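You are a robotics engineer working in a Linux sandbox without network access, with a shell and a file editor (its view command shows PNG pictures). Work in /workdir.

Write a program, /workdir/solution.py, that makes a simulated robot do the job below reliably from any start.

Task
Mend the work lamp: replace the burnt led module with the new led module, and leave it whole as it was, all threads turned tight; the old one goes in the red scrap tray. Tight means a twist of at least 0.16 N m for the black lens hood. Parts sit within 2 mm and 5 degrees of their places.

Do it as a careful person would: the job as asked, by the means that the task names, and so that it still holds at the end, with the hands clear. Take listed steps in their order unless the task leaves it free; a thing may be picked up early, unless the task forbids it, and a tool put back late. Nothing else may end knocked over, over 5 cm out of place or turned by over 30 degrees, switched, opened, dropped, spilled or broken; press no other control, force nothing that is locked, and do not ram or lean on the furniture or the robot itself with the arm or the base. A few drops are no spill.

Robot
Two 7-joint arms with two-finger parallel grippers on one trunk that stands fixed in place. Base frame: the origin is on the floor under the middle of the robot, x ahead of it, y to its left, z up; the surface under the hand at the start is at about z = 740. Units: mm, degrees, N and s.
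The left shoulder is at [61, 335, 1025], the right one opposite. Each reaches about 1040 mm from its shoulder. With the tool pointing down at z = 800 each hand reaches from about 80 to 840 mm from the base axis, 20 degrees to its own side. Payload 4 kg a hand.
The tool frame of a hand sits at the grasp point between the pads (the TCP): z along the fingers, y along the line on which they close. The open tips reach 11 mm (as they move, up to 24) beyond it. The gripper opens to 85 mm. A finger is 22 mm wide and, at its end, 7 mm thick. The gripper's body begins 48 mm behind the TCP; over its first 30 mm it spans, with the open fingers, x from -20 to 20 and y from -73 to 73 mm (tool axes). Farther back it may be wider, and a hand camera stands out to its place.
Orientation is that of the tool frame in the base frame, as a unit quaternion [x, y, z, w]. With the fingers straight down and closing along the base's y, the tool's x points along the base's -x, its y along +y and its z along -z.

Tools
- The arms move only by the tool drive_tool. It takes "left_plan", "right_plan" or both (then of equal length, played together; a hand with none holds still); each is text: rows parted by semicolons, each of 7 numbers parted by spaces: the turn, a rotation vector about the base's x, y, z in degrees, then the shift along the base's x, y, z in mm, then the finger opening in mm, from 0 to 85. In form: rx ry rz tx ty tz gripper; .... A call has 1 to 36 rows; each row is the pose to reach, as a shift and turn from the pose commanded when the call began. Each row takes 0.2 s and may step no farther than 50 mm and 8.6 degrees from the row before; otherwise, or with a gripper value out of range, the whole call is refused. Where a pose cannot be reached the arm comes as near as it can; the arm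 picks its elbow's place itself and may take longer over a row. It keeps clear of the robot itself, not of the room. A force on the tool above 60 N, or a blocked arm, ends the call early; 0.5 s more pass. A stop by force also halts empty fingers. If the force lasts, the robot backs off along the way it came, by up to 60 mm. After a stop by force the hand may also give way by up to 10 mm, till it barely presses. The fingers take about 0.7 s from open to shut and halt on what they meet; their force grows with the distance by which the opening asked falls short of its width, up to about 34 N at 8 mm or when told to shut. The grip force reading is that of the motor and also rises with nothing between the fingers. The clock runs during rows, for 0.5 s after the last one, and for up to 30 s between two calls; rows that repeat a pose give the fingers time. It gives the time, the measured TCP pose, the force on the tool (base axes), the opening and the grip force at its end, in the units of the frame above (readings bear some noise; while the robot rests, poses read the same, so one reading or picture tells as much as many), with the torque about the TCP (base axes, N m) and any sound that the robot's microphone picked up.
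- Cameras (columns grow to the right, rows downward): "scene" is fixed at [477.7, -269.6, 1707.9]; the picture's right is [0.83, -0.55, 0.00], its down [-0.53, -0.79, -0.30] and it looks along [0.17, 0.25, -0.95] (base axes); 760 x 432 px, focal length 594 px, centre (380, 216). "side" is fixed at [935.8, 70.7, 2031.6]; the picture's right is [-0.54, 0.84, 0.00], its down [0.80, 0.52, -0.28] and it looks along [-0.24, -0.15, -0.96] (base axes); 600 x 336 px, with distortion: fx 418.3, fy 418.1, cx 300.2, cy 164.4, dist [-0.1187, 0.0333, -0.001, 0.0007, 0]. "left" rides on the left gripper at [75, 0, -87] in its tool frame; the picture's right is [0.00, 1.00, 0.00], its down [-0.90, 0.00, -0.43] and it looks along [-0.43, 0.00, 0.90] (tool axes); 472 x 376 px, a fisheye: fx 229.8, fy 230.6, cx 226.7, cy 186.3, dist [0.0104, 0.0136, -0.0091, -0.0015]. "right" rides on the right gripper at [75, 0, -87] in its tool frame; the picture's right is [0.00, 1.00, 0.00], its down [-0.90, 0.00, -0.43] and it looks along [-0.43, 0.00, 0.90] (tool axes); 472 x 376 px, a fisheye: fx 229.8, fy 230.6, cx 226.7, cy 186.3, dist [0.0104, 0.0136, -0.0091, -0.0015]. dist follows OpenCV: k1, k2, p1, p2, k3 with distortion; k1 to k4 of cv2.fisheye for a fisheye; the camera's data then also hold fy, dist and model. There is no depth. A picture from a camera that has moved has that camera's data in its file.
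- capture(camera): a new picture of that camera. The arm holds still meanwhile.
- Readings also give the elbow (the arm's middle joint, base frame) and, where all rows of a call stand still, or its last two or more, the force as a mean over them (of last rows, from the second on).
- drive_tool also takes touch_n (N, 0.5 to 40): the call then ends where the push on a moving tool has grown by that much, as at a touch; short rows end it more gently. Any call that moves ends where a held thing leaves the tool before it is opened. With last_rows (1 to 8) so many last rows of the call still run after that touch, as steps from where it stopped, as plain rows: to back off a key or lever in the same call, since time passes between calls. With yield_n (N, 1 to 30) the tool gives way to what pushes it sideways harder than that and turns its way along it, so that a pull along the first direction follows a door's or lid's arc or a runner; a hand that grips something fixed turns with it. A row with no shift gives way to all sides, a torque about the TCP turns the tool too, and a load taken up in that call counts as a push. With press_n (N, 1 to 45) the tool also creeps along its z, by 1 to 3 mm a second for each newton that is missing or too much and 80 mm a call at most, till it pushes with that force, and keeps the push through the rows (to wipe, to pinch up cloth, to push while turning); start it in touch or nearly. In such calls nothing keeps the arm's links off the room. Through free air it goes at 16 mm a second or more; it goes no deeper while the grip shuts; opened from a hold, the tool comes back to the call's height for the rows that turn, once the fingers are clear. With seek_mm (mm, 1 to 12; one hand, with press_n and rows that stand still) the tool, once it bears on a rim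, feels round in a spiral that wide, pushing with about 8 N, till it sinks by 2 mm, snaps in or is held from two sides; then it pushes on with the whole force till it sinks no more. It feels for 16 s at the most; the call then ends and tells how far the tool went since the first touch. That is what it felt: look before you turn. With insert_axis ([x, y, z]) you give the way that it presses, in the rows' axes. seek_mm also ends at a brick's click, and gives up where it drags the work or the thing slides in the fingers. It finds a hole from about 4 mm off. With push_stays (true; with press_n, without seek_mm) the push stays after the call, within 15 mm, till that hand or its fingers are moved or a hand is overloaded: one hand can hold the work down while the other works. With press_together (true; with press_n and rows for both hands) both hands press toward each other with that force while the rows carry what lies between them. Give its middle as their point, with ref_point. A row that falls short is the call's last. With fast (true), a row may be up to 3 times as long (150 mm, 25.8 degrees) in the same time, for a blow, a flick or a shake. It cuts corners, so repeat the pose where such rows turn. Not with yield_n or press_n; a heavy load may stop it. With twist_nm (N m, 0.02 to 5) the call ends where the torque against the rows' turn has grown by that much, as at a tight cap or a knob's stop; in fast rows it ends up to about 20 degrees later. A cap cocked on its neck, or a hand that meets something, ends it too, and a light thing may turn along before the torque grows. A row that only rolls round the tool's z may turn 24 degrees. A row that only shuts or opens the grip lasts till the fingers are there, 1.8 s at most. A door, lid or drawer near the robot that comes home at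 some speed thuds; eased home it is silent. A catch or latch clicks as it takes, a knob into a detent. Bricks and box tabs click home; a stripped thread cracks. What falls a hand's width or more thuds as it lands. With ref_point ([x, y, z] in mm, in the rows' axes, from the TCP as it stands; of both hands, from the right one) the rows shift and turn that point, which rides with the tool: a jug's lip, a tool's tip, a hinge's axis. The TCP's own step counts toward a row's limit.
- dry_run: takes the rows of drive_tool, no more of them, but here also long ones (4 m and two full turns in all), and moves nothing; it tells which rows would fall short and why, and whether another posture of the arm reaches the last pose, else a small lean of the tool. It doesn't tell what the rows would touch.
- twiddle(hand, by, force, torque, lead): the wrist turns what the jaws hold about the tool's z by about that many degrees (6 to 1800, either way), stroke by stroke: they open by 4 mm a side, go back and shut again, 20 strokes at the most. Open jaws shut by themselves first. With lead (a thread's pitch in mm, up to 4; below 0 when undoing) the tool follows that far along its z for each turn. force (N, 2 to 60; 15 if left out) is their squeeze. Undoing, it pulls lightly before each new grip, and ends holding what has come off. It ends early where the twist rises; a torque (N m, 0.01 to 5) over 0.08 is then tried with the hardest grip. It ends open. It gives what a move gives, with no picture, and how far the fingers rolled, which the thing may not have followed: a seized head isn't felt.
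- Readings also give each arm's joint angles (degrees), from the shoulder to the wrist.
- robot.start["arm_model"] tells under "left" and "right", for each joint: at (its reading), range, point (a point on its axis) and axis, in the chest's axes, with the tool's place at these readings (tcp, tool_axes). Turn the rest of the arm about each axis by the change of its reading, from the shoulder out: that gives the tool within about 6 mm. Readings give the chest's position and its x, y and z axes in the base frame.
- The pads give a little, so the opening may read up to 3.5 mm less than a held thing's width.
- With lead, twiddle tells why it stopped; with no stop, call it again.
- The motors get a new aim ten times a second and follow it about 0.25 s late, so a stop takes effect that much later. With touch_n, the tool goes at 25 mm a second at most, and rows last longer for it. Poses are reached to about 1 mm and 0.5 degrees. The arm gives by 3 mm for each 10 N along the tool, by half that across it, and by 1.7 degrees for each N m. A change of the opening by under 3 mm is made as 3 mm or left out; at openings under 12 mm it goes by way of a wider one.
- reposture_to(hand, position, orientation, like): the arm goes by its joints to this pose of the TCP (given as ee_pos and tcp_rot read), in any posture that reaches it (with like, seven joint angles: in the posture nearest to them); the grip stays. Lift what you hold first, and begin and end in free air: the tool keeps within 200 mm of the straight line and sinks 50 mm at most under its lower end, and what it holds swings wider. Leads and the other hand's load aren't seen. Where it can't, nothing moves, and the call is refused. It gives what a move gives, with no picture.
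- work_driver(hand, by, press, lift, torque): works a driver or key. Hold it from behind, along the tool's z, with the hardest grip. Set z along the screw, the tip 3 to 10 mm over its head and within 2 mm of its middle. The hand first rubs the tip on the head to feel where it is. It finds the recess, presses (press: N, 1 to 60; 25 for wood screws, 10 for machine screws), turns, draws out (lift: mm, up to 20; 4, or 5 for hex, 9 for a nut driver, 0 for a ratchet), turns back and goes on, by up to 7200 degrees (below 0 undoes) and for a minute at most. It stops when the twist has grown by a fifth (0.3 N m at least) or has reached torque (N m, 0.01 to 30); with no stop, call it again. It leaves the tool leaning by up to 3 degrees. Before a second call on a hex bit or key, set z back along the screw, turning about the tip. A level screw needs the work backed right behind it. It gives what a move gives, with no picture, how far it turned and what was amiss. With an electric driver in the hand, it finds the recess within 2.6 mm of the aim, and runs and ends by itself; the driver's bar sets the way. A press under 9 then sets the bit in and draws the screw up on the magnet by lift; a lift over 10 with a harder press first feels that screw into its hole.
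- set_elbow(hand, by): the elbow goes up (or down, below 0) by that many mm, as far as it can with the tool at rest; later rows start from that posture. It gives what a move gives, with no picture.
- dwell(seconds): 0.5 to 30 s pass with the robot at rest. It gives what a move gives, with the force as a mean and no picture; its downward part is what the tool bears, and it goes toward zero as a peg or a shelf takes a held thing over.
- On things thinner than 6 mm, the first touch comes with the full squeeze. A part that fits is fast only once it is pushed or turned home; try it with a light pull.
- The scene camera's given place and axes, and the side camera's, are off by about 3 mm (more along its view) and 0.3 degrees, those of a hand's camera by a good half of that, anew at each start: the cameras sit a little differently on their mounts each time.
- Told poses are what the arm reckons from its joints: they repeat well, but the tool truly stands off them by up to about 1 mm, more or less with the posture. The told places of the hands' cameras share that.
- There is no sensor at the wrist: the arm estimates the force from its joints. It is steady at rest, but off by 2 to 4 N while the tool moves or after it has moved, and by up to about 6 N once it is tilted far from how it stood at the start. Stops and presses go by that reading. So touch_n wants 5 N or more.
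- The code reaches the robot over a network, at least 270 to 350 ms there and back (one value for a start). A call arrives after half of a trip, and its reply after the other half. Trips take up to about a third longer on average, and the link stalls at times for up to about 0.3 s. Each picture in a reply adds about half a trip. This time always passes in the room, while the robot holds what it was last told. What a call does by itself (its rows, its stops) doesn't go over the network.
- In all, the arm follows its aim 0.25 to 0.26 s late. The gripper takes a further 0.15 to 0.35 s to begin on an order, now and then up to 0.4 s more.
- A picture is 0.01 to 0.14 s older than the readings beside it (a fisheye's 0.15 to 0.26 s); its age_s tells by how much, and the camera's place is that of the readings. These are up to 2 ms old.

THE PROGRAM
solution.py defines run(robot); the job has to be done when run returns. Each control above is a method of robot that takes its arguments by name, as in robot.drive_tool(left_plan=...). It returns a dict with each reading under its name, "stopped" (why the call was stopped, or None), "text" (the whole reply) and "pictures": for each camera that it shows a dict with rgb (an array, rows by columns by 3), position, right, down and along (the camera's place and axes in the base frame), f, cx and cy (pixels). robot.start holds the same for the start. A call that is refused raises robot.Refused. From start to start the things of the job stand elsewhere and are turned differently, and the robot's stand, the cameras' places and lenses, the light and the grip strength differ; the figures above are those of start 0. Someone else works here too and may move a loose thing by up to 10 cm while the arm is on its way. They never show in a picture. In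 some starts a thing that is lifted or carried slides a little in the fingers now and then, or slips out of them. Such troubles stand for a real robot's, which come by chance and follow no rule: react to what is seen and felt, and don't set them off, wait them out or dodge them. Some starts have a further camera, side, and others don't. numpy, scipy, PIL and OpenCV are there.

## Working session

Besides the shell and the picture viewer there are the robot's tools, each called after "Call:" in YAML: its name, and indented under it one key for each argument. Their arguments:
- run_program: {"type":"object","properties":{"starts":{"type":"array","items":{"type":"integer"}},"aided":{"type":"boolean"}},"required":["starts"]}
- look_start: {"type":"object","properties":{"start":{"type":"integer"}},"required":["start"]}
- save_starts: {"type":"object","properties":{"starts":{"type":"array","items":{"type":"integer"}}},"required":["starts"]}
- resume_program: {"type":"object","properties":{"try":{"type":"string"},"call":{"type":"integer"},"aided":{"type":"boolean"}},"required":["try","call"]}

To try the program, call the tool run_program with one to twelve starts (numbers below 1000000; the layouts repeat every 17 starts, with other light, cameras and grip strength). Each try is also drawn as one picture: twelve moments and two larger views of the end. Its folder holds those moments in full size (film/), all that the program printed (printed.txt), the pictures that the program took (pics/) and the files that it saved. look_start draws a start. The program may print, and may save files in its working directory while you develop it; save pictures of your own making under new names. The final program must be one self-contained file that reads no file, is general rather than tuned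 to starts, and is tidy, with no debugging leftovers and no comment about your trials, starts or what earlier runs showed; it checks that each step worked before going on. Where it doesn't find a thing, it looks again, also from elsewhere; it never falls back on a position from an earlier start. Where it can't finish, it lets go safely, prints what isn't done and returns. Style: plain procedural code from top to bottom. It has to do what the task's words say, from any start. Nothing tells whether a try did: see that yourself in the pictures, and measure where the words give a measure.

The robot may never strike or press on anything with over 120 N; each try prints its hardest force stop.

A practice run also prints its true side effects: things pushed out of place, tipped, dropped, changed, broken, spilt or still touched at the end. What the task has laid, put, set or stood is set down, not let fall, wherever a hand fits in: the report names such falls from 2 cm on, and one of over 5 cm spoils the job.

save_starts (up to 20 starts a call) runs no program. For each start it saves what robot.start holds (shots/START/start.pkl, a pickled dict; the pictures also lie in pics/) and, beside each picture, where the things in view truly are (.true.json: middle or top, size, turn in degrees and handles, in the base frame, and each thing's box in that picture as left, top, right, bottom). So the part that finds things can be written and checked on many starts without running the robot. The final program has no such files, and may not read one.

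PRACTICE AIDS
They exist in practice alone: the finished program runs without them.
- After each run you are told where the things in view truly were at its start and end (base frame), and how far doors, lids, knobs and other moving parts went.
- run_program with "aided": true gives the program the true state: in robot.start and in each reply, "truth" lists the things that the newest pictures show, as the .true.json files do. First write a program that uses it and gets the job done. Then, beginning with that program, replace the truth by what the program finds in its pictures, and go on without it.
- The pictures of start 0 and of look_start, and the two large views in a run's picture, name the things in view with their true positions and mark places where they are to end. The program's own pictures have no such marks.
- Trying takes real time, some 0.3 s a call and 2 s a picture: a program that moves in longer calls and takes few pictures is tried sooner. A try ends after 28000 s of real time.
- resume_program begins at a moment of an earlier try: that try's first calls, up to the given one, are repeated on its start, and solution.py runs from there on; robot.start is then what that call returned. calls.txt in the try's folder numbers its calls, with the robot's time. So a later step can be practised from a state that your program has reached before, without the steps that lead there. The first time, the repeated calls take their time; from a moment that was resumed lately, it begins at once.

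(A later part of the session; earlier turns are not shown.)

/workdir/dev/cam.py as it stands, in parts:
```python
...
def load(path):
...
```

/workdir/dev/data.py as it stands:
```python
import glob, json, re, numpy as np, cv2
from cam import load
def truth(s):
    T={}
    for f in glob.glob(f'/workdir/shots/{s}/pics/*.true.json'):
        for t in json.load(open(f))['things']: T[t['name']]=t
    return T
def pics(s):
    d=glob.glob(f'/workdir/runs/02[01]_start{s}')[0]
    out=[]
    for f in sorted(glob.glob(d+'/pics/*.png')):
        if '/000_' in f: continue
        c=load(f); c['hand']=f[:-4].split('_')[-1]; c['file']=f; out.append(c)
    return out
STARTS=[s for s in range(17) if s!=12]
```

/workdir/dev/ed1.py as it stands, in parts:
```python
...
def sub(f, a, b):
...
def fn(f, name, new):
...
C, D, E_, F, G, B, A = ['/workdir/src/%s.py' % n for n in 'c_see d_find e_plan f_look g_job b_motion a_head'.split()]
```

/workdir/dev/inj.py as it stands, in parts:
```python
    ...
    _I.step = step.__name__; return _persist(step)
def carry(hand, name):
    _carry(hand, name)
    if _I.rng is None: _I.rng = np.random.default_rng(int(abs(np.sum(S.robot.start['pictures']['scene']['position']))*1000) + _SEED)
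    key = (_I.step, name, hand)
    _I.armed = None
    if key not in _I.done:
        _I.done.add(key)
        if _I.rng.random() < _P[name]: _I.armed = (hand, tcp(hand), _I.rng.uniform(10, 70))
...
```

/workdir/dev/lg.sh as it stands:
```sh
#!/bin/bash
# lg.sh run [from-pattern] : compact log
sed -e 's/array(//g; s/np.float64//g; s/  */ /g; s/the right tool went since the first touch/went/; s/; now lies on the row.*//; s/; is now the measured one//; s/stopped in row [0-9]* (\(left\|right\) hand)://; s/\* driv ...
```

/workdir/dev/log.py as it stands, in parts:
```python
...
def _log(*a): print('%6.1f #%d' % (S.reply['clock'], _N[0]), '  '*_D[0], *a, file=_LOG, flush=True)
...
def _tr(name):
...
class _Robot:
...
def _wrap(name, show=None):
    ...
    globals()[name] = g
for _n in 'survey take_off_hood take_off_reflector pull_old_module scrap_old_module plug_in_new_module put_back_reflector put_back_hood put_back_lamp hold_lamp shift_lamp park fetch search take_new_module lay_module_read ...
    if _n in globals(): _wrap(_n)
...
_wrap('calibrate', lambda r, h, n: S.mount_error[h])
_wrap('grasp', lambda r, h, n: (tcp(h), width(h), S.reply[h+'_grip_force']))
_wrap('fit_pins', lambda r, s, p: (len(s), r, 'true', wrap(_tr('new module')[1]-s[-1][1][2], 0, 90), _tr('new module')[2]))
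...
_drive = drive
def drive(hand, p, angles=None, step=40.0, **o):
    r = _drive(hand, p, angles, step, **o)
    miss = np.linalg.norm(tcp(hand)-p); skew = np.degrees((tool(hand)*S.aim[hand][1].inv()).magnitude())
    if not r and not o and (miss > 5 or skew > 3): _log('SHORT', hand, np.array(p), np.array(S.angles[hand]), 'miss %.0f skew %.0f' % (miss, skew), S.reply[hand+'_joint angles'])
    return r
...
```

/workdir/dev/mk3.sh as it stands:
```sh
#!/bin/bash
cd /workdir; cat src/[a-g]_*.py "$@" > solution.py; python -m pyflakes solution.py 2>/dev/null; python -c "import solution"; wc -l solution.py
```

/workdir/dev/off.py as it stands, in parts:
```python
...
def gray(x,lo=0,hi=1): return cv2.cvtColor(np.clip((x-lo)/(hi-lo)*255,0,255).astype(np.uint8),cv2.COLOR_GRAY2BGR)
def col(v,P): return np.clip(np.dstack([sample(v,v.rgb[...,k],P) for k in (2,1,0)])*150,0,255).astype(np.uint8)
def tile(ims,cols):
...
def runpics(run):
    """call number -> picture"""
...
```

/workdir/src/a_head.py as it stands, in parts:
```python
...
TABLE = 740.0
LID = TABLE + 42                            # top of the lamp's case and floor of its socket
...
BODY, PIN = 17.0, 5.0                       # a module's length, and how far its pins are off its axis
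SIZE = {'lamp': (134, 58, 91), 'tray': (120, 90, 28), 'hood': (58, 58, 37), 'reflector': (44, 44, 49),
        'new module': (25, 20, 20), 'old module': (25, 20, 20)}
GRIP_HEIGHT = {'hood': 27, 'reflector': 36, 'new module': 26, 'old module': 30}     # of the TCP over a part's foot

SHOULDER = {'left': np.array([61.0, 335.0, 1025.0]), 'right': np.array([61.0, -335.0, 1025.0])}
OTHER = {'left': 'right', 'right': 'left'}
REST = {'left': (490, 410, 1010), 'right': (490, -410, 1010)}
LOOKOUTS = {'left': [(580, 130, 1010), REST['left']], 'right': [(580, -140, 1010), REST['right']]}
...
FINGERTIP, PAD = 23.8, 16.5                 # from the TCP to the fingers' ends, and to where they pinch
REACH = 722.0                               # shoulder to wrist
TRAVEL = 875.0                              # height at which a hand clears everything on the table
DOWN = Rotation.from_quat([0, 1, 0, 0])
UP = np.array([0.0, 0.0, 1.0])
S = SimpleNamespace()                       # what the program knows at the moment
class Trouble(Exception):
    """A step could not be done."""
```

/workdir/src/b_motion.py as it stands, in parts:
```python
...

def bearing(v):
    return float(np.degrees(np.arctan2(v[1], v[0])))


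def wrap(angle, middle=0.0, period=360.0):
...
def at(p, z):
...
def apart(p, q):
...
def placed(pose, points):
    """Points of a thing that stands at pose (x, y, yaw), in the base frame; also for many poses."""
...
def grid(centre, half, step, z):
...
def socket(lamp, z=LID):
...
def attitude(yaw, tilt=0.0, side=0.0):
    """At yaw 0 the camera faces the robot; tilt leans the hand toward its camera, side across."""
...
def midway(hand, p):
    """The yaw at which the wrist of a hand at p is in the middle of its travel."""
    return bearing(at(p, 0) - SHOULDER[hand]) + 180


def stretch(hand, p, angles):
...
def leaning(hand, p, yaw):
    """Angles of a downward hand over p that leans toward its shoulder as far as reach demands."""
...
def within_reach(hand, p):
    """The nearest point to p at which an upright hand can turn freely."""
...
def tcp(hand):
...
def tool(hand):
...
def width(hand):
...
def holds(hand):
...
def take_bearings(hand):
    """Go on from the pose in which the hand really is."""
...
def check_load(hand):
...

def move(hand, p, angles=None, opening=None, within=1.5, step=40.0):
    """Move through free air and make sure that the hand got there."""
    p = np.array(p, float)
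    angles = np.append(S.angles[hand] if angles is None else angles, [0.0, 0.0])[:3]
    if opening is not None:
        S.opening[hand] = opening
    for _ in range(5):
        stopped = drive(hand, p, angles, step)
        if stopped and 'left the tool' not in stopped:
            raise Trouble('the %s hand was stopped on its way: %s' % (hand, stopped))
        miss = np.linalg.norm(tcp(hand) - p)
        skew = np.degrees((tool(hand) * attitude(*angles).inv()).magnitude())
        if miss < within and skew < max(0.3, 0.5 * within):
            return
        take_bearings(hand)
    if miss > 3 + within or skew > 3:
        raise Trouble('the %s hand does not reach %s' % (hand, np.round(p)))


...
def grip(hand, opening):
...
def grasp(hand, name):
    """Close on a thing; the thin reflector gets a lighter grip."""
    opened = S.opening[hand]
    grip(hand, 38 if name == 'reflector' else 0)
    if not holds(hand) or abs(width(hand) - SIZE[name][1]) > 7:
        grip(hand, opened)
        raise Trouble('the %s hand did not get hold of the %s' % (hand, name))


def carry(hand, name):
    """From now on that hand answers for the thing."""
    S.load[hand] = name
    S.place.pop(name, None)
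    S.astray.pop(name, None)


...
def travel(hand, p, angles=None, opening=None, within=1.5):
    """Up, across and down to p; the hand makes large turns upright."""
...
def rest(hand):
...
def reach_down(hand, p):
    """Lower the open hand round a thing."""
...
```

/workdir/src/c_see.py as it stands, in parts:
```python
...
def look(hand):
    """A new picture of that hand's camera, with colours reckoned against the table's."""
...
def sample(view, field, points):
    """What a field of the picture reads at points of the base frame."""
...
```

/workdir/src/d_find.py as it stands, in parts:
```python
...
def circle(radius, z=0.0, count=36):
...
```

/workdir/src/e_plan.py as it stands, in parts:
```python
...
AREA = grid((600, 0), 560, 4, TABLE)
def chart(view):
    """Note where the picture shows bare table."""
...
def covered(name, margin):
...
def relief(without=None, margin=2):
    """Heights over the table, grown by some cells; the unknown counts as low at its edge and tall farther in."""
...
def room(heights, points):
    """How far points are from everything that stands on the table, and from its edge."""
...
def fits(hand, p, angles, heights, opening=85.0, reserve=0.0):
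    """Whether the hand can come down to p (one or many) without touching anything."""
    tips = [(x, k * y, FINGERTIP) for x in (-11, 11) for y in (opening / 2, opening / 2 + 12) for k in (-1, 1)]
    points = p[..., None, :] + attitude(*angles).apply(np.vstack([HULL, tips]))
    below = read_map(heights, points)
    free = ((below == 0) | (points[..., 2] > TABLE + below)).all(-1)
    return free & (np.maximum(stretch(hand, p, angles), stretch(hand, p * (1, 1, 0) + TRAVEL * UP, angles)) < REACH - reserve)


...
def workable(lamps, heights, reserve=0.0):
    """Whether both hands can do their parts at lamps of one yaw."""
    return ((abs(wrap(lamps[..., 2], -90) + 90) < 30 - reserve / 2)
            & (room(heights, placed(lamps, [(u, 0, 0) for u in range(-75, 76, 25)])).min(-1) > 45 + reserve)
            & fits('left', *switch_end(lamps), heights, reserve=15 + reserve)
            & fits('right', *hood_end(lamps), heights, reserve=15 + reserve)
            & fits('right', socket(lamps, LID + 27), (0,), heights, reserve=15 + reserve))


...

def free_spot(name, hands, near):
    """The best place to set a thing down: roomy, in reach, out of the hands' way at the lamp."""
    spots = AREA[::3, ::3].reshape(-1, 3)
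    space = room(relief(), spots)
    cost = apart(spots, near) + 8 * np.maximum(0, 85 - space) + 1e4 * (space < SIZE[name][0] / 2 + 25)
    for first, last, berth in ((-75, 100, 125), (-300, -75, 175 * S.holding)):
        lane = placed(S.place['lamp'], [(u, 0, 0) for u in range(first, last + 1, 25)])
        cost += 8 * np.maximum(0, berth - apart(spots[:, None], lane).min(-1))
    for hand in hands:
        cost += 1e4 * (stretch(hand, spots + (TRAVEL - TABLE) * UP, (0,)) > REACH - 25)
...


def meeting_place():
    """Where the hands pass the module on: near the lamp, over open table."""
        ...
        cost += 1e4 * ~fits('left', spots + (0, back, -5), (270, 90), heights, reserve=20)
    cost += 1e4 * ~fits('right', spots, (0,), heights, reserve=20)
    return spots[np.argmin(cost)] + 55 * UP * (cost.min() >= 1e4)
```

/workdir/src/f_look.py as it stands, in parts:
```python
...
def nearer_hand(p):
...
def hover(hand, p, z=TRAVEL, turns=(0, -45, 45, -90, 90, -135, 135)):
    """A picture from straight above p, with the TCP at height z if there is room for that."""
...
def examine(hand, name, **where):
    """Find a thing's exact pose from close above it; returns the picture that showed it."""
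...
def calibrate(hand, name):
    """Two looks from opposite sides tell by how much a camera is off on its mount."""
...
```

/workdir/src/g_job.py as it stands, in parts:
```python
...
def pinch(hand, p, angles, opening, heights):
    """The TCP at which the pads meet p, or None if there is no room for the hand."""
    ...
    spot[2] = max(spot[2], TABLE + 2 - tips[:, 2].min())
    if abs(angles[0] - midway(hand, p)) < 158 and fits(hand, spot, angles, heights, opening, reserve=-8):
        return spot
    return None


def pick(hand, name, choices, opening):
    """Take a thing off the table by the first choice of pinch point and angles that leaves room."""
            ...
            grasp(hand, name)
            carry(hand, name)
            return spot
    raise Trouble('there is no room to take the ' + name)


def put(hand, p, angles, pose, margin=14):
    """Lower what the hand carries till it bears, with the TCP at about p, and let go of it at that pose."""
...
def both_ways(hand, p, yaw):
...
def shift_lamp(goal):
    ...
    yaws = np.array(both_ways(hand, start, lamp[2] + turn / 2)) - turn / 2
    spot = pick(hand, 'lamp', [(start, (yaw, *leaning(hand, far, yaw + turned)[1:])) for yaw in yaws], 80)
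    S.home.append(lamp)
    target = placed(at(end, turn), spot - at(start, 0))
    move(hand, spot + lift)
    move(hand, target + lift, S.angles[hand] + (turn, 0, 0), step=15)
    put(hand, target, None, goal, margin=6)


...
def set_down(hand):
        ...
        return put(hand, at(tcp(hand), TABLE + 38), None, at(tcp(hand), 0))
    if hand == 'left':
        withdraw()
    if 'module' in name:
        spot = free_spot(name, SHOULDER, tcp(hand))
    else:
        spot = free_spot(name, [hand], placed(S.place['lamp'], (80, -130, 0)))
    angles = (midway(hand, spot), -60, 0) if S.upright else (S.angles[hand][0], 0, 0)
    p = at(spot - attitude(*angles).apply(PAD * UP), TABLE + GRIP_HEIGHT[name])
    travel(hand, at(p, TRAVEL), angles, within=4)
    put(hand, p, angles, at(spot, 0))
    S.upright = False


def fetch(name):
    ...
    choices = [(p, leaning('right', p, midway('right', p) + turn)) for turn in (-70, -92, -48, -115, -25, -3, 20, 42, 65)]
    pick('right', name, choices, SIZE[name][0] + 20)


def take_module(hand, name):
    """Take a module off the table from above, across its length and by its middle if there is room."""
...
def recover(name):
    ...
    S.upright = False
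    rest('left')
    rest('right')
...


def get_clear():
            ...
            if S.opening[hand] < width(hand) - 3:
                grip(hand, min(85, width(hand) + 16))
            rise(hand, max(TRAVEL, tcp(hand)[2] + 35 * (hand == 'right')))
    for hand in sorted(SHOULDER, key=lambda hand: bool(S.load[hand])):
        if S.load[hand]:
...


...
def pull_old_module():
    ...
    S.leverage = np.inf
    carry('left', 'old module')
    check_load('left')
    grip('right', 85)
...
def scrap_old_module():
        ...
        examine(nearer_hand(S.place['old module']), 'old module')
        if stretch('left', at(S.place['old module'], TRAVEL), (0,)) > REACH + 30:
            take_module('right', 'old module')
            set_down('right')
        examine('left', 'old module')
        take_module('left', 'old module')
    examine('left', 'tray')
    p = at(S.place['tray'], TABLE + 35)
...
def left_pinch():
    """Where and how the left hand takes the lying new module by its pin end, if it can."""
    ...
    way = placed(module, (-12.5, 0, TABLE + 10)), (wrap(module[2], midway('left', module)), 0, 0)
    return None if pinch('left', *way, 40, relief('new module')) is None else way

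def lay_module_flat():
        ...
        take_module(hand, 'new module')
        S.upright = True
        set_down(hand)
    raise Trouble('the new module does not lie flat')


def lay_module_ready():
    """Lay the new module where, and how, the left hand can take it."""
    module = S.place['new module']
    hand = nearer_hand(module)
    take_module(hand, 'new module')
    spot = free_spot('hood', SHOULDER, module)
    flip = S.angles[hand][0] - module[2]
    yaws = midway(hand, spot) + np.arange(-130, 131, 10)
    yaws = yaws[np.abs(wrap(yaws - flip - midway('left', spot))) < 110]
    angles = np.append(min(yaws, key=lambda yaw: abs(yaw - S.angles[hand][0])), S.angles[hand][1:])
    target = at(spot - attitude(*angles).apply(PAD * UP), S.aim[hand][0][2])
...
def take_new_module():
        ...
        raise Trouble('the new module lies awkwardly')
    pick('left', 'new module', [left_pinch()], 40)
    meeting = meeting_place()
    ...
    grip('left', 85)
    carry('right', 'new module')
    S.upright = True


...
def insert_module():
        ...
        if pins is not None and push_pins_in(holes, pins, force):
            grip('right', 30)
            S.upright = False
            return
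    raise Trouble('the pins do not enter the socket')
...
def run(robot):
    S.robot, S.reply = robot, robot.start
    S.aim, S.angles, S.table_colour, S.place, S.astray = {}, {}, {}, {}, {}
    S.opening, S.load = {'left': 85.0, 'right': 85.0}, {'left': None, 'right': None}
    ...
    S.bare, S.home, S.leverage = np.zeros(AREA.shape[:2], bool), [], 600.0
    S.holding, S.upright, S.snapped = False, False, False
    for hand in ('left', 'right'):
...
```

View /tmp/a.png

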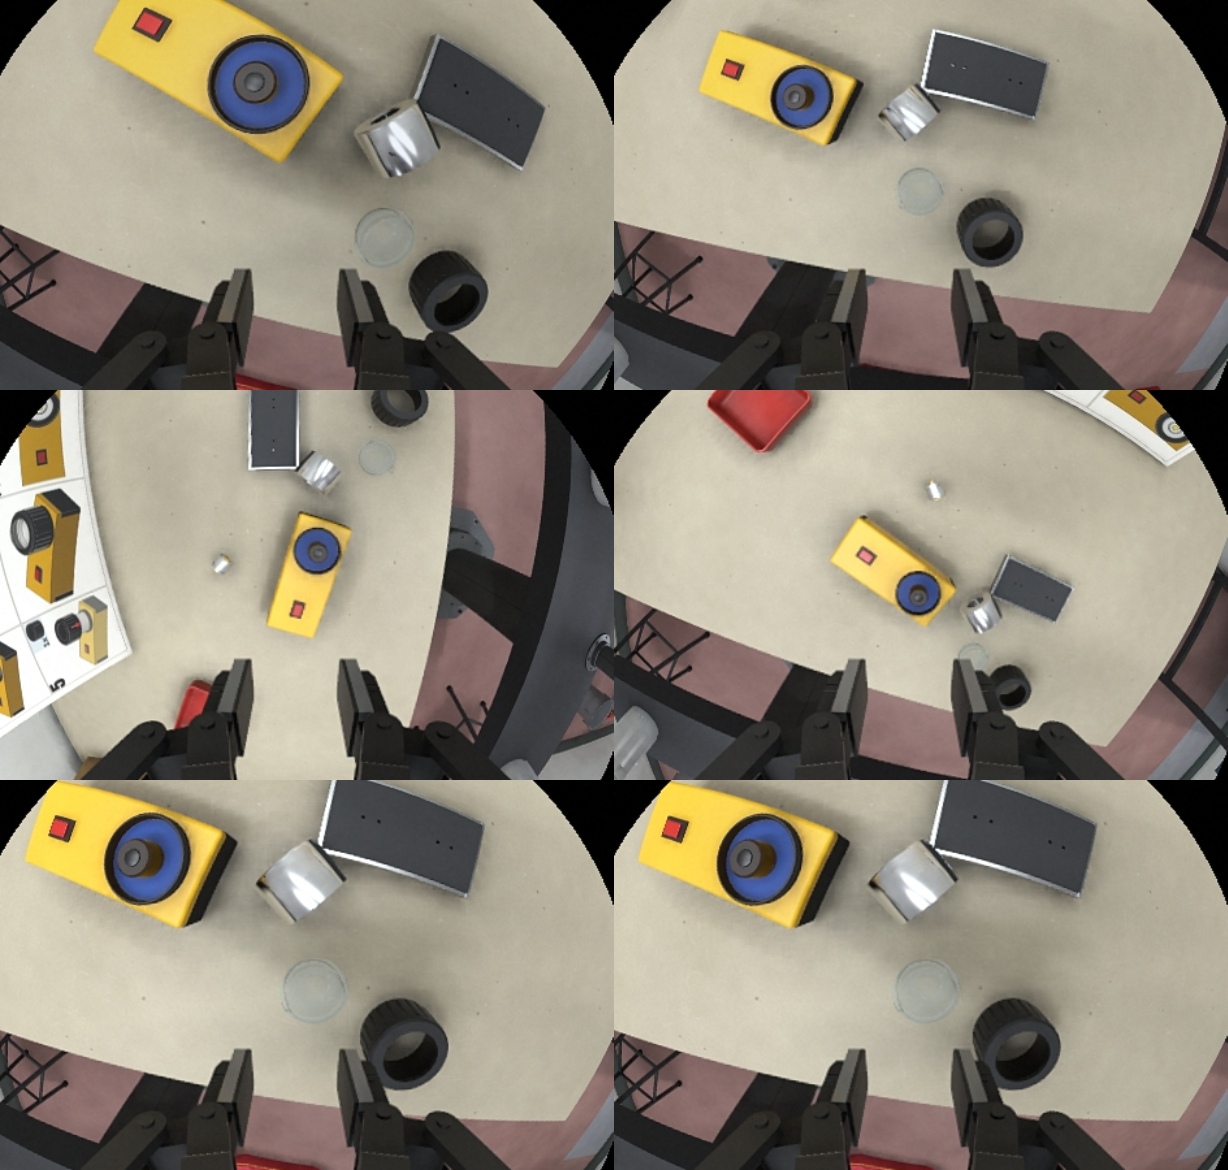

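```bash
cd /workdir && cp -r src dev/src_ctx5 && cd dev && cat > ed2.py <<'EOF'
from ed1 import *
sub(A, """'reflector': (44, 44, 49),
        'new module': (25, 20, 20), 'old module': (25, 20, 20)}
GRIP_HEIGHT = {'hood': 27, 'reflector': 36, 'new module': 26, 'old module': 30}     # of the TCP over a part's foot
""", """'reflector': (44, 44, 49),
        'lens': (44, 44, 25), 'new module': (25, 20, 20), 'old module': (25, 20, 20)}
GRIP_HEIGHT = {'hood': 27, 'reflector': 36, 'lens': 28}     # of the TCP over an upright part's foot
""")
sub(A, """REACH = 722.0                               # shoulder to wrist
""", """FOLDED, REACH = 280.0, 722.0                # shoulder to wrist
""")
fn(B, 'bearing', '''
def bearing(v):
    return np.degrees(np.arctan2(v[..., 1], v[..., 0]))
''')
sub(B, "return bearing(at(p, 0) - SHOULDER[hand]) + 180", "return bearing(p - SHOULDER[hand]) + 180")
fn(B, 'withdraw', '''
def withdraw(hand):
    """Draw a level hand back from the other one and turn it upright."""
    yaw, tilt, side = S.angles[hand]
    if max(tilt, abs(side)) > 50:
        back = -S.aim[hand][1].apply(UP)
        move(hand, S.aim[hand][0] + 130 * back + 20 * UP, within=4)
        move(hand, within_reach(hand, S.aim[hand][0] + 40 * back + 20 * UP), (yaw,), within=4)
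''')
sub(B, """    if hand == 'left':
        withdraw()
        if S.holding:
            grip('left', 85)
            S.holding = False
    if np.linalg.norm(tcp(hand) - REST[hand]) > 20:
        travel(hand, REST[hand], (90,), within=4)
""", """    withdraw(hand)
    if hand == 'left' and S.holding:
        grip('left', 85)
        S.holding = False
    if np.linalg.norm(tcp(hand) - REST[hand]) > 20:
        travel(hand, np.array(REST[hand]), (90,), within=4)
""")
sub(B, '''    """Close on a thing; the thin reflector gets a lighter grip."""
    opened = S.opening[hand]
    grip(hand, 38 if name == 'reflector' else 0)''', '''    """Close on a thing; the thin reflector and the lens get a lighter grip."""
    opened = S.opening[hand]
    grip(hand, 38 if name in ('reflector', 'lens') else 0)''')
sub(B, '''    S.load[hand] = name
    S.place.pop(name, None)''', '''    S.load[hand], S.lean[hand] = name, np.array(lean, float)
    S.place.pop(name, None)''')
sub(B, '''def carry(hand, name):
    """From now on that hand answers for the thing."""''', '''def carry(hand, name, lean=(0, 0)):
    """From now on that hand answers for the thing, which is to be set down at that tilt and side lean."""''')
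sub(B, "def move(hand, p, angles=None, opening=None, within=1.5, step=40.0):", "def move(hand, p, angles=None, opening=None, within=1.5):")
sub(B, "        stopped = drive(hand, p, angles, step)\n", "        stopped = drive(hand, p, angles, 18 if S.load[hand] else 40)\n")
sub(G, "S.angles[hand] + (turn, 0, 0), step=15)", "S.angles[hand] + (turn, 0, 0))")
sub(E_, """    return free & (np.maximum(stretch(hand, p, angles), stretch(hand, p * (1, 1, 0) + TRAVEL * UP, angles)) < REACH - reserve)
""", """    for q in (p, p * (1, 1, 0) + TRAVEL * UP):
        free &= (stretch(hand, q, angles) > FOLDED) & (stretch(hand, q, angles) < REACH - reserve)
    return free & (abs(angles[0] - midway(hand, p)) < 160)
""")
sub(E_, "fits('right', socket(lamps, LID + 27), (0,), heights", "fits('right', socket(lamps, LID + 27), (180,), heights")
sub(E_, "fits('right', spots, (0,), heights", "fits('right', spots, (180,), heights")
fn(E_, 'free_spot', '''
def free_spot(name, hand, attitudes):
    """The best place to set a thing down, and which attitude suits it: roomy, in reach, out of the hands' way."""
    spots, heights, lamp = AREA[::3, ::3].reshape(-1, 3), relief(), S.place['lamp']
    space = room(heights, spots)
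    cost = apart(spots, tcp(hand) if 'module' in name else placed(lamp, (110, -80, 0))) + 1e4 * (spots[:, 0] < 330)
    cost += 8 * np.maximum(0, 85 - space) + 2 * np.maximum(0, 120 - space) + 1e4 * (space < SIZE[name][0] / 2 + 25)
    for first, last, berth in ((-75, 100, 125), (-300, -75, 175 * S.holding)):
        lane = placed(lamp, [(u, 0, 0) for u in range(first, last + 1, 25)])
        cost += 8 * np.maximum(0, berth - apart(spots[:, None], lane).min(-1))
    for taker in SHOULDER if 'module' in name else ['right']:
        cost += 1e4 * (stretch(taker, spots + (TRAVEL - TABLE) * UP, (0,)) > REACH - 25)
    costs = np.array([cost + 15 * k + 1e4 * ~fits(hand, spots + 20 * UP - attitude(*angles).apply(PAD * UP), angles,
                                                  heights, width(hand) + 17) for k, angles in enumerate(attitudes)])
    if costs.min() >= 1e4:
        raise Trouble('there is no room for the ' + name)
    choice, best = np.unravel_index(np.argmin(costs), costs.shape)
    return spots[best], attitudes[choice]
''')
sub(G, """    if abs(angles[0] - midway(hand, p)) < 158 and fits(hand, spot, angles, heights, opening, reserve=-8):
        return spot
    return None
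""", """    return spot if fits(hand, spot, angles, heights, opening, reserve=-8) else None
""")
sub(G, """            carry(hand, name)
            return spot""", """            carry(hand, name, angles[1:])
            return spot""")
fn(G, 'set_down', '''
def set_down(hand, yaws=()):
    """Stand or lay what the hand carries on a free spot, with the hand at one of these yaws if it matters."""
    name = S.load[hand]
    if name == 'lamp':
        return put(hand, at(tcp(hand), TABLE + 38), None, at(tcp(hand), 0))
    withdraw(hand)
    yaws = yaws or sorted([S.angles[hand][0], *range(90, 271, 30)], key=lambda yaw: abs(yaw - S.angles[hand][0]))
    spot, angles = free_spot(name, hand, [(yaw, *S.lean[hand]) for yaw in yaws])
    p = at(spot - attitude(*angles).apply(PAD * UP), TABLE + 35)
    travel(hand, at(p, TRAVEL), angles, within=4)
    put(hand, p, angles, at(spot, angles[0]), margin=22)


def turn_over(name):
    """The right hand passes a part head-on to the left one, which then holds it the other way up."""
    meeting = at(meeting_place(), TRAVEL + 55)
    rest('left')
    travel('right', within_reach('right', meeting - (0, 60, 0)), (180,), within=4)
    move('right', meeting - (0, PAD, 0), np.add((180, 0, -90), (0, *S.lean['right'])))
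    travel('left', within_reach('left', meeting + (0, 190, 0)), (270,), 85, within=4)
    move('left', meeting + (0, 150, 0), (270, 90), within=4)
    move('left', meeting + (0, 50, 0))
    reach_down('left', meeting + (0, PAD + 3, 0))
    check_load('right')
    grasp('left', name)
    grip('right', 85)
    carry('left', name)
    rest('right')
''')
sub(G, """    S.upright = False
    rest('left')""", """    rest('left')""")
sub(G, """                grip(hand, min(85, width(hand) + 16))
""", """                grip(hand, min(85, width(hand) + 16))
            withdraw(hand)
""")
sub(G, "    carry('left', 'old module')\n", "    carry('left', 'old module', angles[1:])\n")
sub(G, """        S.upright = True
        set_down(hand)
    raise Trouble('the new module does not lie flat')""", """        S.lean[hand] -= (60, 0)
        set_down(hand)
    raise Trouble('the new module does not lie flat')""")
fn(G, 'lay_module_ready', '''
def lay_module_ready():
    """Lay the new module where, and how, the left hand can take it."""
    module = S.place['new module']
    hand = nearer_hand(module)
    take_module(hand, 'new module')
    flip = S.angles[hand][0] - module[2]
    yaws = [yaw for yaw in range(60, 301, 20) if abs(wrap(yaw - flip - 150)) < 85]
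    set_down(hand, sorted(yaws, key=lambda yaw: abs(yaw - S.angles[hand][0])))
''')
sub(G, """    carry('right', 'new module')
    S.upright = True
""", """    carry('right', 'new module', (-60, 0))
""")
sub(G, """            grip('right', 30)
            S.upright = False
            return""", """            return grip('right', 30)""")
sub(G, """    S.holding, S.upright, S.snapped = False, False, False""", """    S.holding, S.snapped = False, False""")
sub(G, "S.aim, S.angles, S.table_colour, S.place, S.astray = {}, {}, {}, {}, {}", "S.aim, S.angles, S.lean, S.table_colour, S.place, S.astray = {}, {}, {}, {}, {}, {}")
EOF
python ed2.py && cat > res.py <<'EOF'

def _init(robot, left=None, right=None):
    robot = _Robot(robot)
    S.robot, S.reply = robot, robot.start
    S.aim, S.angles, S.table_colour, S.place, S.lean = {}, {}, {}, {}, {}
    S.opening = {h: (85.0 if width(h) > 84 else 0.0) for h in SHOULDER}; S.load = {'left': None, 'right': None}
    S.mount_error, S.calibrated = {'left': np.zeros(3), 'right': np.zeros(3)}, set()
    S.bare, S.holding, S.home, S.astray = np.zeros(AREA.shape[:2], bool), False, [], {}
    S.snapped = False; S.leverage = 600.0
    for h in SHOULDER:
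        y, t, s = (tool(h)*DOWN.inv()).as_euler('ZYX', degrees=True); S.angles[h] = np.array([wrap(y, 160), -t, s]); take_bearings(h)
def F(h='right'): return np.array(S.reply[h+'_force'])
def tr(*names):
    S.robot.capture(camera='left'); return [(n, _tr(n)) for n in names]
def _resurvey(*loose):
    """map the table as it was before the loose parts came to lie on it"""
    for h in SHOULDER: grip(h, 85)
    views = []
    for hand in ('right', 'left'):
        rest(hand); views.append(look(hand))
    for hand in ('left', 'right'):
        rest(OTHER[hand]); travel(hand, LOOKOUTS[hand][0], (90,), within=4); views.append(look(hand))
    for view in views: chart(view)
    S.robot.capture(camera='scene')
    for n in ('lamp', 'tray') + loose:
        c, y, t = _tr(n); S.place[n] = at(c, y); S.bare |= covered(n, 20 if n in ('lamp', 'tray') else 8)
EOF
cat > r1.py <<'EOF'

import json as _json
def confirm(*a): pass
_IDX = []
def shot(name):
    for z in (TRAVEL + 50, TABLE + 110):
        c, y, t = _tr(name); S.place[name] = at(c, y)
        hover('right', S.place[name], z)
        _log('SHOT', name, z, _tr(name)); _IDX.append((_N[0], name, z, _tr(name))); _json.dump(_IDX, open('idx.json', 'w'))
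    c, y, t = _tr(name); S.place[name] = at(c, y)
    return c, y, t
def take(name, h, yaws):
    p = at(S.place[name], TABLE + h)
    pick('right', name, [(p, leaning('right', p, wrap(yaw, midway('right', p)))) for yaw in yaws], SIZE[name][0] + 16)
def run(robot):
    _init(robot)
    _resurvey('hood', 'reflector', 'lens', 'new module')
    calibrate('right', 'lamp')
    shot('reflector')
    c, y, t = shot('lens')
    take('lens', 17.5, [130, 100, 160, 190, 220, 70])
    turn_over('lens'); set_down('left')
    shot('lens')
    for k in range(3):
        c, y, t = shot('reflector')
        if 45 < t < 135:
            take('reflector', 22, [y, y + 180])
        else:
            take('reflector', 15, [130, 100, 160, 190, 220, 70])
        _log('yaw', S.angles['right'])
        S.lean['right'] -= (70, 0); set_down('right')
    shot('reflector')
    for k in range(2):
        c, y, t = shot('hood')
        if 45 < t < 135:
            take('hood', 29, [y, y + 180])
        else:
            take('hood', 18.5, [130, 100, 160, 190, 220, 70])
        _log('yaw', S.angles['right'])
        S.lean['right'] -= (70, 0); set_down('right')
    shot('hood')
EOF
sed -i 's/def drive(hand, p, angles=None, step=40.0, \*\*o):/def drive(hand, p, angles=None, step=40.0, **o):/; s/insert_module let_go/insert_module let_go turn_over stand_up/' log.py; cd .. && dev/mk3.sh dev/log.py dev/res.py dev/r1.py
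```

```text
1524 solution.py
```

Call:
resume_program:
  try: "037_start8"
  call: 121
  aided: true

```text
start 8: the program crashed; ended at 492 s after 79 calls; force stops 0; side effects: none; picture: runs/045_start8/film.png
truly, at the start (base frame, mm): yellow lamp body middle [564.0, -126.0, 765.0], turned -108.0 degrees; reflector middle [553.0, -159.0, 797.0], turned -108.0 degrees; lens middle [553.0, -159.0, 818.0], turned -108.0 degrees; new led module middle [670.0, -136.0, 750.0], turned -138.0 degrees; black lens hood middle [553.0, -159.0, 801.0], turned -108.0 degrees; burnt led module middle [553.0, -159.0, 788.0], turned -108.0 degrees; scrap tray top [718.0, 100.0, 744.0], turned -117.0 degrees; red scrap tray middle [718.0, 100.0, 754.0], turned -117.0 degrees
truly, at the end (base frame, mm): yellow lamp body middle [568.0, -126.0, 765.0], turned -107.0 degrees; reflector middle [557.0, -242.0, 762.0], turned 142.0 degrees; lens middle [472.0, -9.0, 752.0], turned -77.0 degrees; new led module middle [670.0, -136.0, 750.0], turned -138.0 degrees; black lens hood middle [466.0, -336.0, 758.0], turned -8.0 degrees; burnt led module middle [558.0, -158.0, 788.0], turned -107.0 degrees; scrap tray top [718.0, 100.0, 744.0], turned -117.0 degrees; red scrap tray middle [718.0, 100.0, 754.0], turned -117.0 degrees; work lamp leaflet middle [943.0, -209.0, 873.0], turned -84.0 degrees
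Traceback (most recent call last):
  File "solution.py", line 1510, in run
    take('reflector', 22, [y, y + 180])
    ~~~~^^^^^^^^^^^^^^^^^^^^^^^^^^^^^^^
  File "solution.py", line 1497, in take
    pick('right', name, [(p, leaning('right', p, wrap(yaw, midway('right', p)))) for yaw in yaws], SIZE[name][0] + 16)
    ~~~~^^^^^^^^^^^^^^^^^^^^^^^^^^^^^^^^^^^^^^^^^^^^^^^^^^^^^^^^^^^^^^^^^^^^^^^^^^^^^^^^^^^^^^^^^^^^^^^^^^^^^^^^^^^^^^
  File "solution.py", line 893, in pick
    grasp(hand, name)
    ~~~~~^^^^^^^^^^^^
  File "solution.py", line 1424, in g
    r = f(*a, **k)
  File "solution.py", line 222, in grasp
    raise Trouble('the %s hand did not get hold of the %s' % (hand, name))
<run_path>.Trouble: the right hand did not get hold of the reflector
```

```bash
cd /workdir && dev/lg.sh 045_start8; tail -8 runs/045_start8/joints.txt; cd dev; python -c "
from off import *
P=runpics('045_start8'); import json
idx=json.load(open('../runs/045_start8/idx.json'))
print(idx, list(P))
ims=[cv2.imread(P[k]['file']) for k in list(P)[-8:]]
cv2.imwrite('/tmp/a.png',tile([cv2.resize(i[:260,60:412],None,fx=1.1,fy=1.1) for i in ims],4))
"
```

```text
 366.6 #15 examine_socket right -> ([ 558.7, -158.5, 0. ]), 'true', [ 558.1, -158.5, 0. ]))
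 374.5 #19 examine_socket right -> ([ 557.5, -156.7, 0. ]), 'true', [ 558.1, -158.5, 0. ]))
 374.5 #19 calibrate right lamp -> [-1.1 -0.2 0. ]
 379.9 #22 SHOT reflector 925.0 ([557, -242, 762], 142, 90)
 385.4 #26 SHOT reflector 850.0 ([557, -242, 762], 142, 90)
 388.6 #29 SHOT lens 925.0 ([491, -264, 752], 117, 175)
 392.5 #33 SHOT lens 850.0 ([491, -264, 752], 117, 175)
 401.5 #38 grasp right lens -> ([ 490.8, -263.6, 774.6]), 43.7, 20.9)
 401.5 #38 turn_over lens
 401.5 #38 meeting_place -> [514. 68. 875.]
 403.5 #39 held right lens [ -0.2 0.3 22.5 -103. 175. ] at [ 491. -264. 876.]
 430.0 #49 grasp left lens -> ([514.1, 87.3, 929.9]), 43.3, 20.8)
 433.4 #51 held left lens [-1.2 -0.2 13.2 72. 87. ] at [514. 87. 930.]
 440.5 #53 set_down left
 446.6 #55 held left lens [-1.2 0.3 12.2 13. 5. ] at [515. 257. 970.]
 455.7 #58 {'touch_n': 6} left [472.5 -7.7 766.6] F [1.2, 1.5, 1.4] w 43.3 [" TOUCH
 470.6 #64 SHOT lens 925.0 ([472, -9, 752], -77, 0)
 473.5 #67 SHOT lens 850.0 ([472, -9, 752], -77, 0)
 477.5 #70 SHOT reflector 925.0 ([557, -242, 762], 142, 90)
 480.4 #73 SHOT reflector 850.0 ([557, -242, 762], 142, 90)
 491.4 #79 !! TROUBLE the right hand did not get hold of the reflector
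71 right [ 483. -255.  876.] [191.   0.   0.] [-10.  32. -30. 103.  20.  50. -18.] [ 273. -376. 1385.] w 85.1
72 right [ 483. -255.  850.] [191.   0.   0.] [ -9.  34. -28. 105.  21.  46. -19.] [ 289. -374. 1375.] w 85.1
74 right [ 483. -256.  876.] [191.   0.   0.] [-10.  31. -29. 104.  20.  50. -18.] [ 272. -375. 1386.] w 85.1
75 right [ 557. -242.  876.] [142.   0.   0.] [  0.  37. -16.  88.  11.  56. -57.] [ 313. -335. 1361.] w 60.0
76 right [ 557. -242.  821.] [142.   0.   0.] [  1.  42. -14.  92.  12.  48. -58.] [ 339. -331. 1340.] w 60.0
77 right [ 557. -242.  779.] [142.   0.   0.] [  1.  46. -14.  93.  14.  43. -60.] [ 361. -329. 1319.] w 60.0
78 right [ 557. -242.  780.] [142.   0.   0.] [  1.  46. -14.  93.  14.  43. -60.] [ 361. -329. 1319.] w 38.0
79 right [ 557. -242.  779.] [142.   0.   0.] [  1.  46. -14.  93.  14.  43. -60.] [ 361. -329. 1319.] w 60.0
[[22, 'reflector', 925.0, [[557.0, -242.0, 762.0], 142.0, 90]], [26, 'reflector', 850.0, [[557.0, -242.0, 762.0], 142.0, 90]], [29, 'lens', 925.0, [[491.0, -264.0, 752.0], 117.0, 175]], [33, 'lens', 850.0, [[491.0, -264.0, 752.0], 117.0, 175]], [64, 'lens', 925.0, [[472.0, -9.0, 752.0], -77.0, 0]], [67, 'lens', 850.0, [[472.0, -9.0, 752.0], -77.0, 0]], [70, 'reflector', 925.0, [[557.0, -242.0, 762.0], 142.0, 90]], [73, 'reflector', 850.0, [[557.0, -242.0, 762.0], 142.0, 90]]] [125, 127, 129, 132, 133, 136, 140, 143, 147, 150, 154, 185, 188, 191, 194]
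```

View /tmp/a.png

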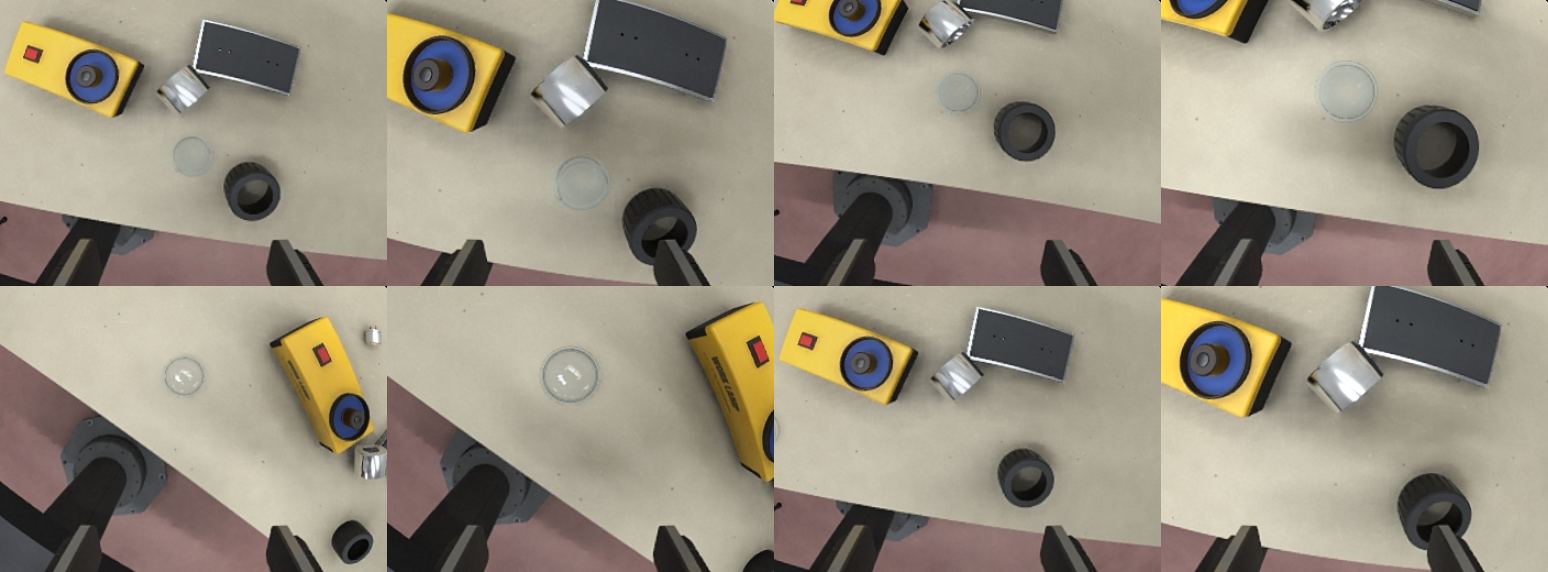

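```bash
cd /workdir/dev; cat > t5.py <<'EOF'
from off import *
import json
V=views('045_start8')
rows=[]
for k,c,z in ((143,(557,-242),25),(147,(491,-264),17),(150,(491,-264),17),(154,(491,-264),17),(185,(472,-9),8),(188,(472,-9),8)):
    v=V[k]; P=grid(c,45,0.5,TABLE+z)
    rows+= [col(v,P), gray(sample(v,v.silver,P)), gray(sample(v,-v.warmth,P),-0.05,0.2), gray(sample(v,v.light,P),0.6,1.4), gray(sample(v,v.black,P)), gray(sample(v,v.table,P))]
cv2.imwrite('/tmp/a.png',tile(rows,6))
EOF
python t5.py
```

```text
Traceback (most recent call last):
  File "/workdir/dev/t5.py", line 3, in <module>
    V=views('045_start8')
  File "/workdir/dev/off.py", line 35, in views
    reset(); return {n:dev(c) for n,c in runpics(run).items()}
                       ~~~^^^
  File "/workdir/dev/off.py", line 15, in dev
    return develop(h,c)
  File "/workdir/src/c_see.py", line 12, in develop
    view.position = np.array(picture['position'], float) + view.tool.apply(S.mount_error[hand])
                                                                           ~~~~~~~~~~~~~^^^^^^
KeyError: 'scene'
```

View /tmp/a.png

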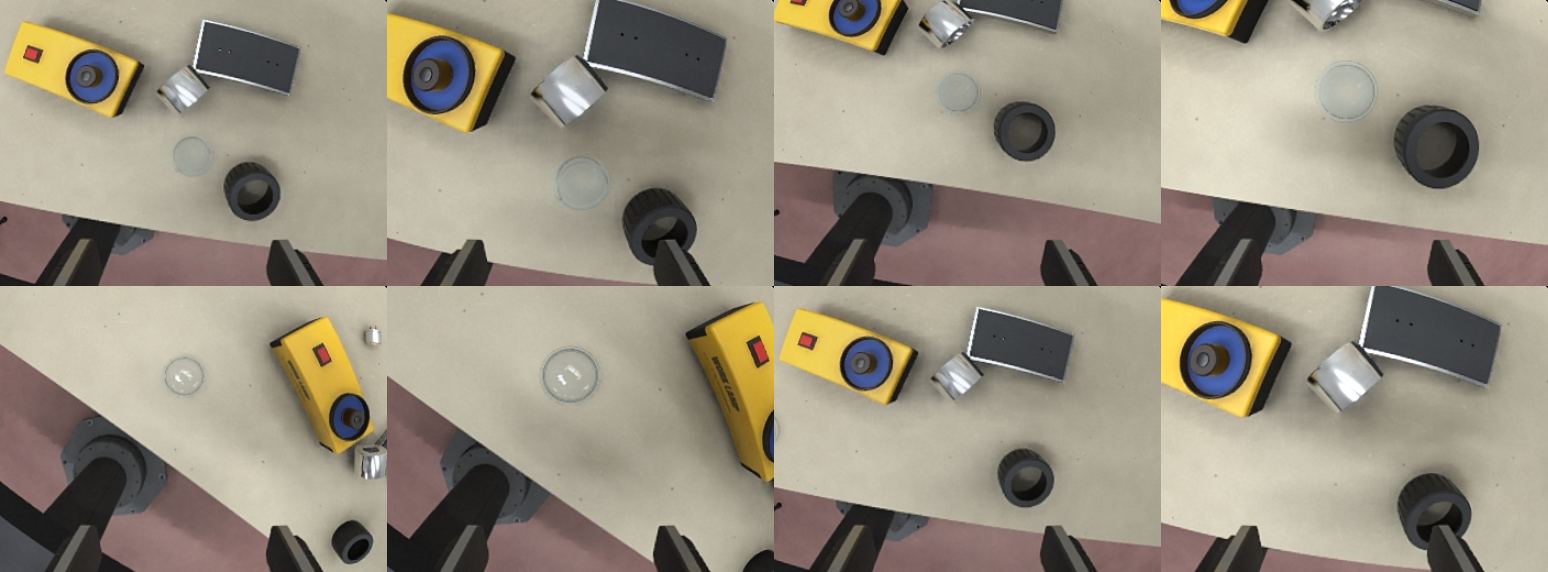

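```bash
cd /workdir/dev; sed -i "s/for n,c in runpics(run).items()}/for n,c in runpics(run).items() if c['hand'] in ('left','right')}/" off.py
python - <<'EOF'
s=open('r1.py').read()
s=s[:s.index('def run(robot)')]+'''
def run(robot):
    _init(robot)
    _resurvey('hood', 'reflector', 'lens', 'new module')
    calibrate('right', 'lamp')
    axis = 232
    for name, n in (('reflector', 4), ('hood', 2)):
        for k in range(n):
            c, y, t = shot(name)
            if 45 < t < 135:
                take(name, SIZE[name][0]/2, [axis, axis + 180])
            else:
                take(name, 17, [190, 160, 220, 130, 100, 70])
            _log('yaw', S.angles['right'])
            S.lean['right'] -= (70, 0); set_down('right'); axis = S.place[name][2]; _log('axis', axis)
        shot(name)
'''
open('r1.py','w').write(s)
EOF
cd ..; dev/mk3.sh dev/log.py dev/res.py dev/r1.py
```

```text
1513 solution.py
```

Call:
resume_program:
  try: "037_start8"
  call: 121
  aided: true

```text
start 8: the program crashed; ended at 382 s after 26 calls; force stops 0; side effects: none; picture: runs/046_start8/film.png
truly, at the start (base frame, mm): yellow lamp body middle [564.0, -126.0, 765.0], turned -108.0 degrees; reflector middle [553.0, -159.0, 797.0], turned -108.0 degrees; lens middle [553.0, -159.0, 818.0], turned -108.0 degrees; new led module middle [670.0, -136.0, 750.0], turned -138.0 degrees; black lens hood middle [553.0, -159.0, 801.0], turned -108.0 degrees; burnt led module middle [553.0, -159.0, 788.0], turned -108.0 degrees; scrap tray top [718.0, 100.0, 744.0], turned -117.0 degrees; red scrap tray middle [718.0, 100.0, 754.0], turned -117.0 degrees
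truly, at the end (base frame, mm): yellow lamp body middle [568.0, -126.0, 765.0], turned -107.0 degrees; reflector middle [557.0, -242.0, 762.0], turned 142.0 degrees; lens middle [491.0, -264.0, 752.0], turned 117.0 degrees; new led module middle [670.0, -136.0, 750.0], turned -138.0 degrees; black lens hood middle [466.0, -336.0, 758.0], turned -8.0 degrees; burnt led module middle [558.0, -158.0, 788.0], turned -107.0 degrees; scrap tray top [718.0, 100.0, 744.0], turned -117.0 degrees; red scrap tray middle [718.0, 100.0, 754.0], turned -117.0 degrees
Traceback (most recent call last):
  File "solution.py", line 1508, in run
    take(name, SIZE[name][0]/2, [axis, axis + 180])
    ~~~~^^^^^^^^^^^^^^^^^^^^^^^^^^^^^^^^^^^^^^^^^^^
  File "solution.py", line 1497, in take
    pick('right', name, [(p, leaning('right', p, wrap(yaw, midway('right', p)))) for yaw in yaws], SIZE[name][0] + 16)
    ~~~~^^^^^^^^^^^^^^^^^^^^^^^^^^^^^^^^^^^^^^^^^^^^^^^^^^^^^^^^^^^^^^^^^^^^^^^^^^^^^^^^^^^^^^^^^^^^^^^^^^^^^^^^^^^^^^
  File "solution.py", line 896, in pick
    raise Trouble('there is no room to take the ' + name)
<run_path>.Trouble: there is no room to take the reflector
```

```bash
cd /workdir/dev; cat > ed2.py <<'EOF'
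from ed1 import *
fn(E_, 'relief', '''
def relief(without=None, margin=2, low=30):
    """Heights over the table, grown by some cells; the unknown counts as low at its edge and tall farther in."""
    unknown = ~S.bare
    behind = np.cumsum(S.bare, 0) > 0
    heights = unknown * low + behind * 6 * np.maximum(ndimage.distance_transform_edt(unknown) - 3, 0)
    for name in S.place:
        if name != without:
            heights = np.maximum(heights, covered(name, 2) * SIZE[name][2])
    return ndimage.maximum_filter(heights, 2 * margin + 1)
''')
fn(G, 'pinch', '''
def plan_pinch(hand, name, choices, across, strict=False):
    """The first choice of pinch point and angles that leaves room for the hand, with less to spare if need be."""
    for spare, margin, low in [(21, 2, 30)] + [(18, 0, 30), (11, 0, 1)] * (not strict):
        heights, opening = relief(name, margin, low), across + spare
        for p, angles in choices:
            turned = attitude(*angles)
            spot = p - turned.apply(PAD * UP)
            tips = turned.apply([(x, y * (opening / 2 + 7), FINGERTIP) for x in (-11, 11) for y in (-1, 1)])
            spot[2] = max(spot[2], TABLE + 2 - tips[:, 2].min())
            if fits(hand, spot, angles, heights, opening, reserve=-8):
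                return spot, angles, opening, across
    return None
''')
fn(G, 'pick', '''
def pick(hand, name, plan):
    """Take a thing off the table."""
    if plan is None:
        raise Trouble('there is no room to take the ' + name)
    spot, angles, opening, across = plan
    travel(hand, at(spot, max(spot[2] + 20, TABLE + max(SIZE[name][1:]) + 32)), angles, opening)
    confirm(hand, name)
    reach_down(hand, spot)
    grasp(hand, name, across)
    carry(hand, name, angles[1:])
''')
fn(B, 'grasp', '''
def grasp(hand, name, across=None):
    """Close on a thing of about that width; the thin reflector and the lens get a lighter grip."""
    opened, across = S.opening[hand], across or SIZE[name][1]
    grip(hand, across - 6 if name in ('reflector', 'lens') else 0)
    if not holds(hand) or abs(width(hand) - across) > 7:
        grip(hand, opened)
        raise Trouble('the %s hand did not get hold of the %s' % (hand, name))
''')
sub(G, """    spot = pick(hand, 'lamp', [(start, (yaw, *leaning(hand, far, yaw + turned)[1:])) for yaw in yaws], 80)
    S.home.append(lamp)
""", """    pick(hand, 'lamp', plan_pinch(hand, 'lamp', [(start, (yaw, *leaning(hand, far, yaw + turned)[1:])) for yaw in yaws], 58))
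    S.home.append(lamp)
    spot = S.aim[hand][0]
""")
sub(G, "    pick('right', name, choices, SIZE[name][0] + 20)", "    pick('right', name, plan_pinch('right', name, choices, SIZE[name][0]))")
fn(G, 'take_module', '''
def plan_module(hand, name):
    """How to take a module off the table from above: across its length and by its middle if there is room."""
    module = S.place[name]
    points = placed(module, np.vstack([np.zeros(3), circle(6, count=4)]) + (TABLE + 10) * UP)
    yaws = [yaw for turn in (0, 90, 20, -20) for yaw in both_ways(hand, module, module[2] + turn)]
    return plan_pinch(hand, name, [(p, leaning(hand, p, yaw)) for yaw in yaws for p in points], 22)
''')
sub(G, """        if stretch('left', at(S.place['old module'], TRAVEL), (0,)) > REACH + 30:
            take_module('right', 'old module')
            set_down('right')
        examine('left', 'old module')
        take_module('left', 'old module')
""", """        if nearer_hand(S.place['old module']) == 'right' and plan_module('right', 'old module'):
            pick('right', 'old module', plan_module('right', 'old module'))
            set_down('right')
        examine('left', 'old module')
        pick('left', 'old module', plan_module('left', 'old module'))
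""")
sub(G, """    return None if pinch('left', *way, 40, relief('new module')) is None else way""", """    return plan_pinch('left', 'new module', [way], 20, strict=True)""")
sub(G, """        take_module(hand, 'new module')
        S.lean""", """        pick(hand, 'new module', plan_module(hand, 'new module'))
        S.lean""")
sub(G, """    hand = nearer_hand(module)
    take_module(hand, 'new module')
""", """    hand = nearer_hand(module)
    pick(hand, 'new module', plan_module(hand, 'new module'))
""")
sub(G, "pick('left', 'new module', [left_pinch()], 40)", "pick('left', 'new module', left_pinch())")
sub('r1.py', "pick('right', name, [(p, leaning('right', p, wrap(yaw, midway('right', p)))) for yaw in yaws], SIZE[name][0] + 16)", "pick('right', name, plan_pinch('right', name, [(p, leaning('right', p, wrap(yaw, midway('right', p)))) for yaw in yaws], SIZE[name][0]))")
sub('log.py', "_wrap('grasp', lambda r, h, n: ", "_wrap('grasp', lambda r, h, n, *a: ")
EOF
python ed2.py; cd ..; dev/mk3.sh dev/log.py dev/res.py dev/r1.py
```

```text
1517 solution.py
```

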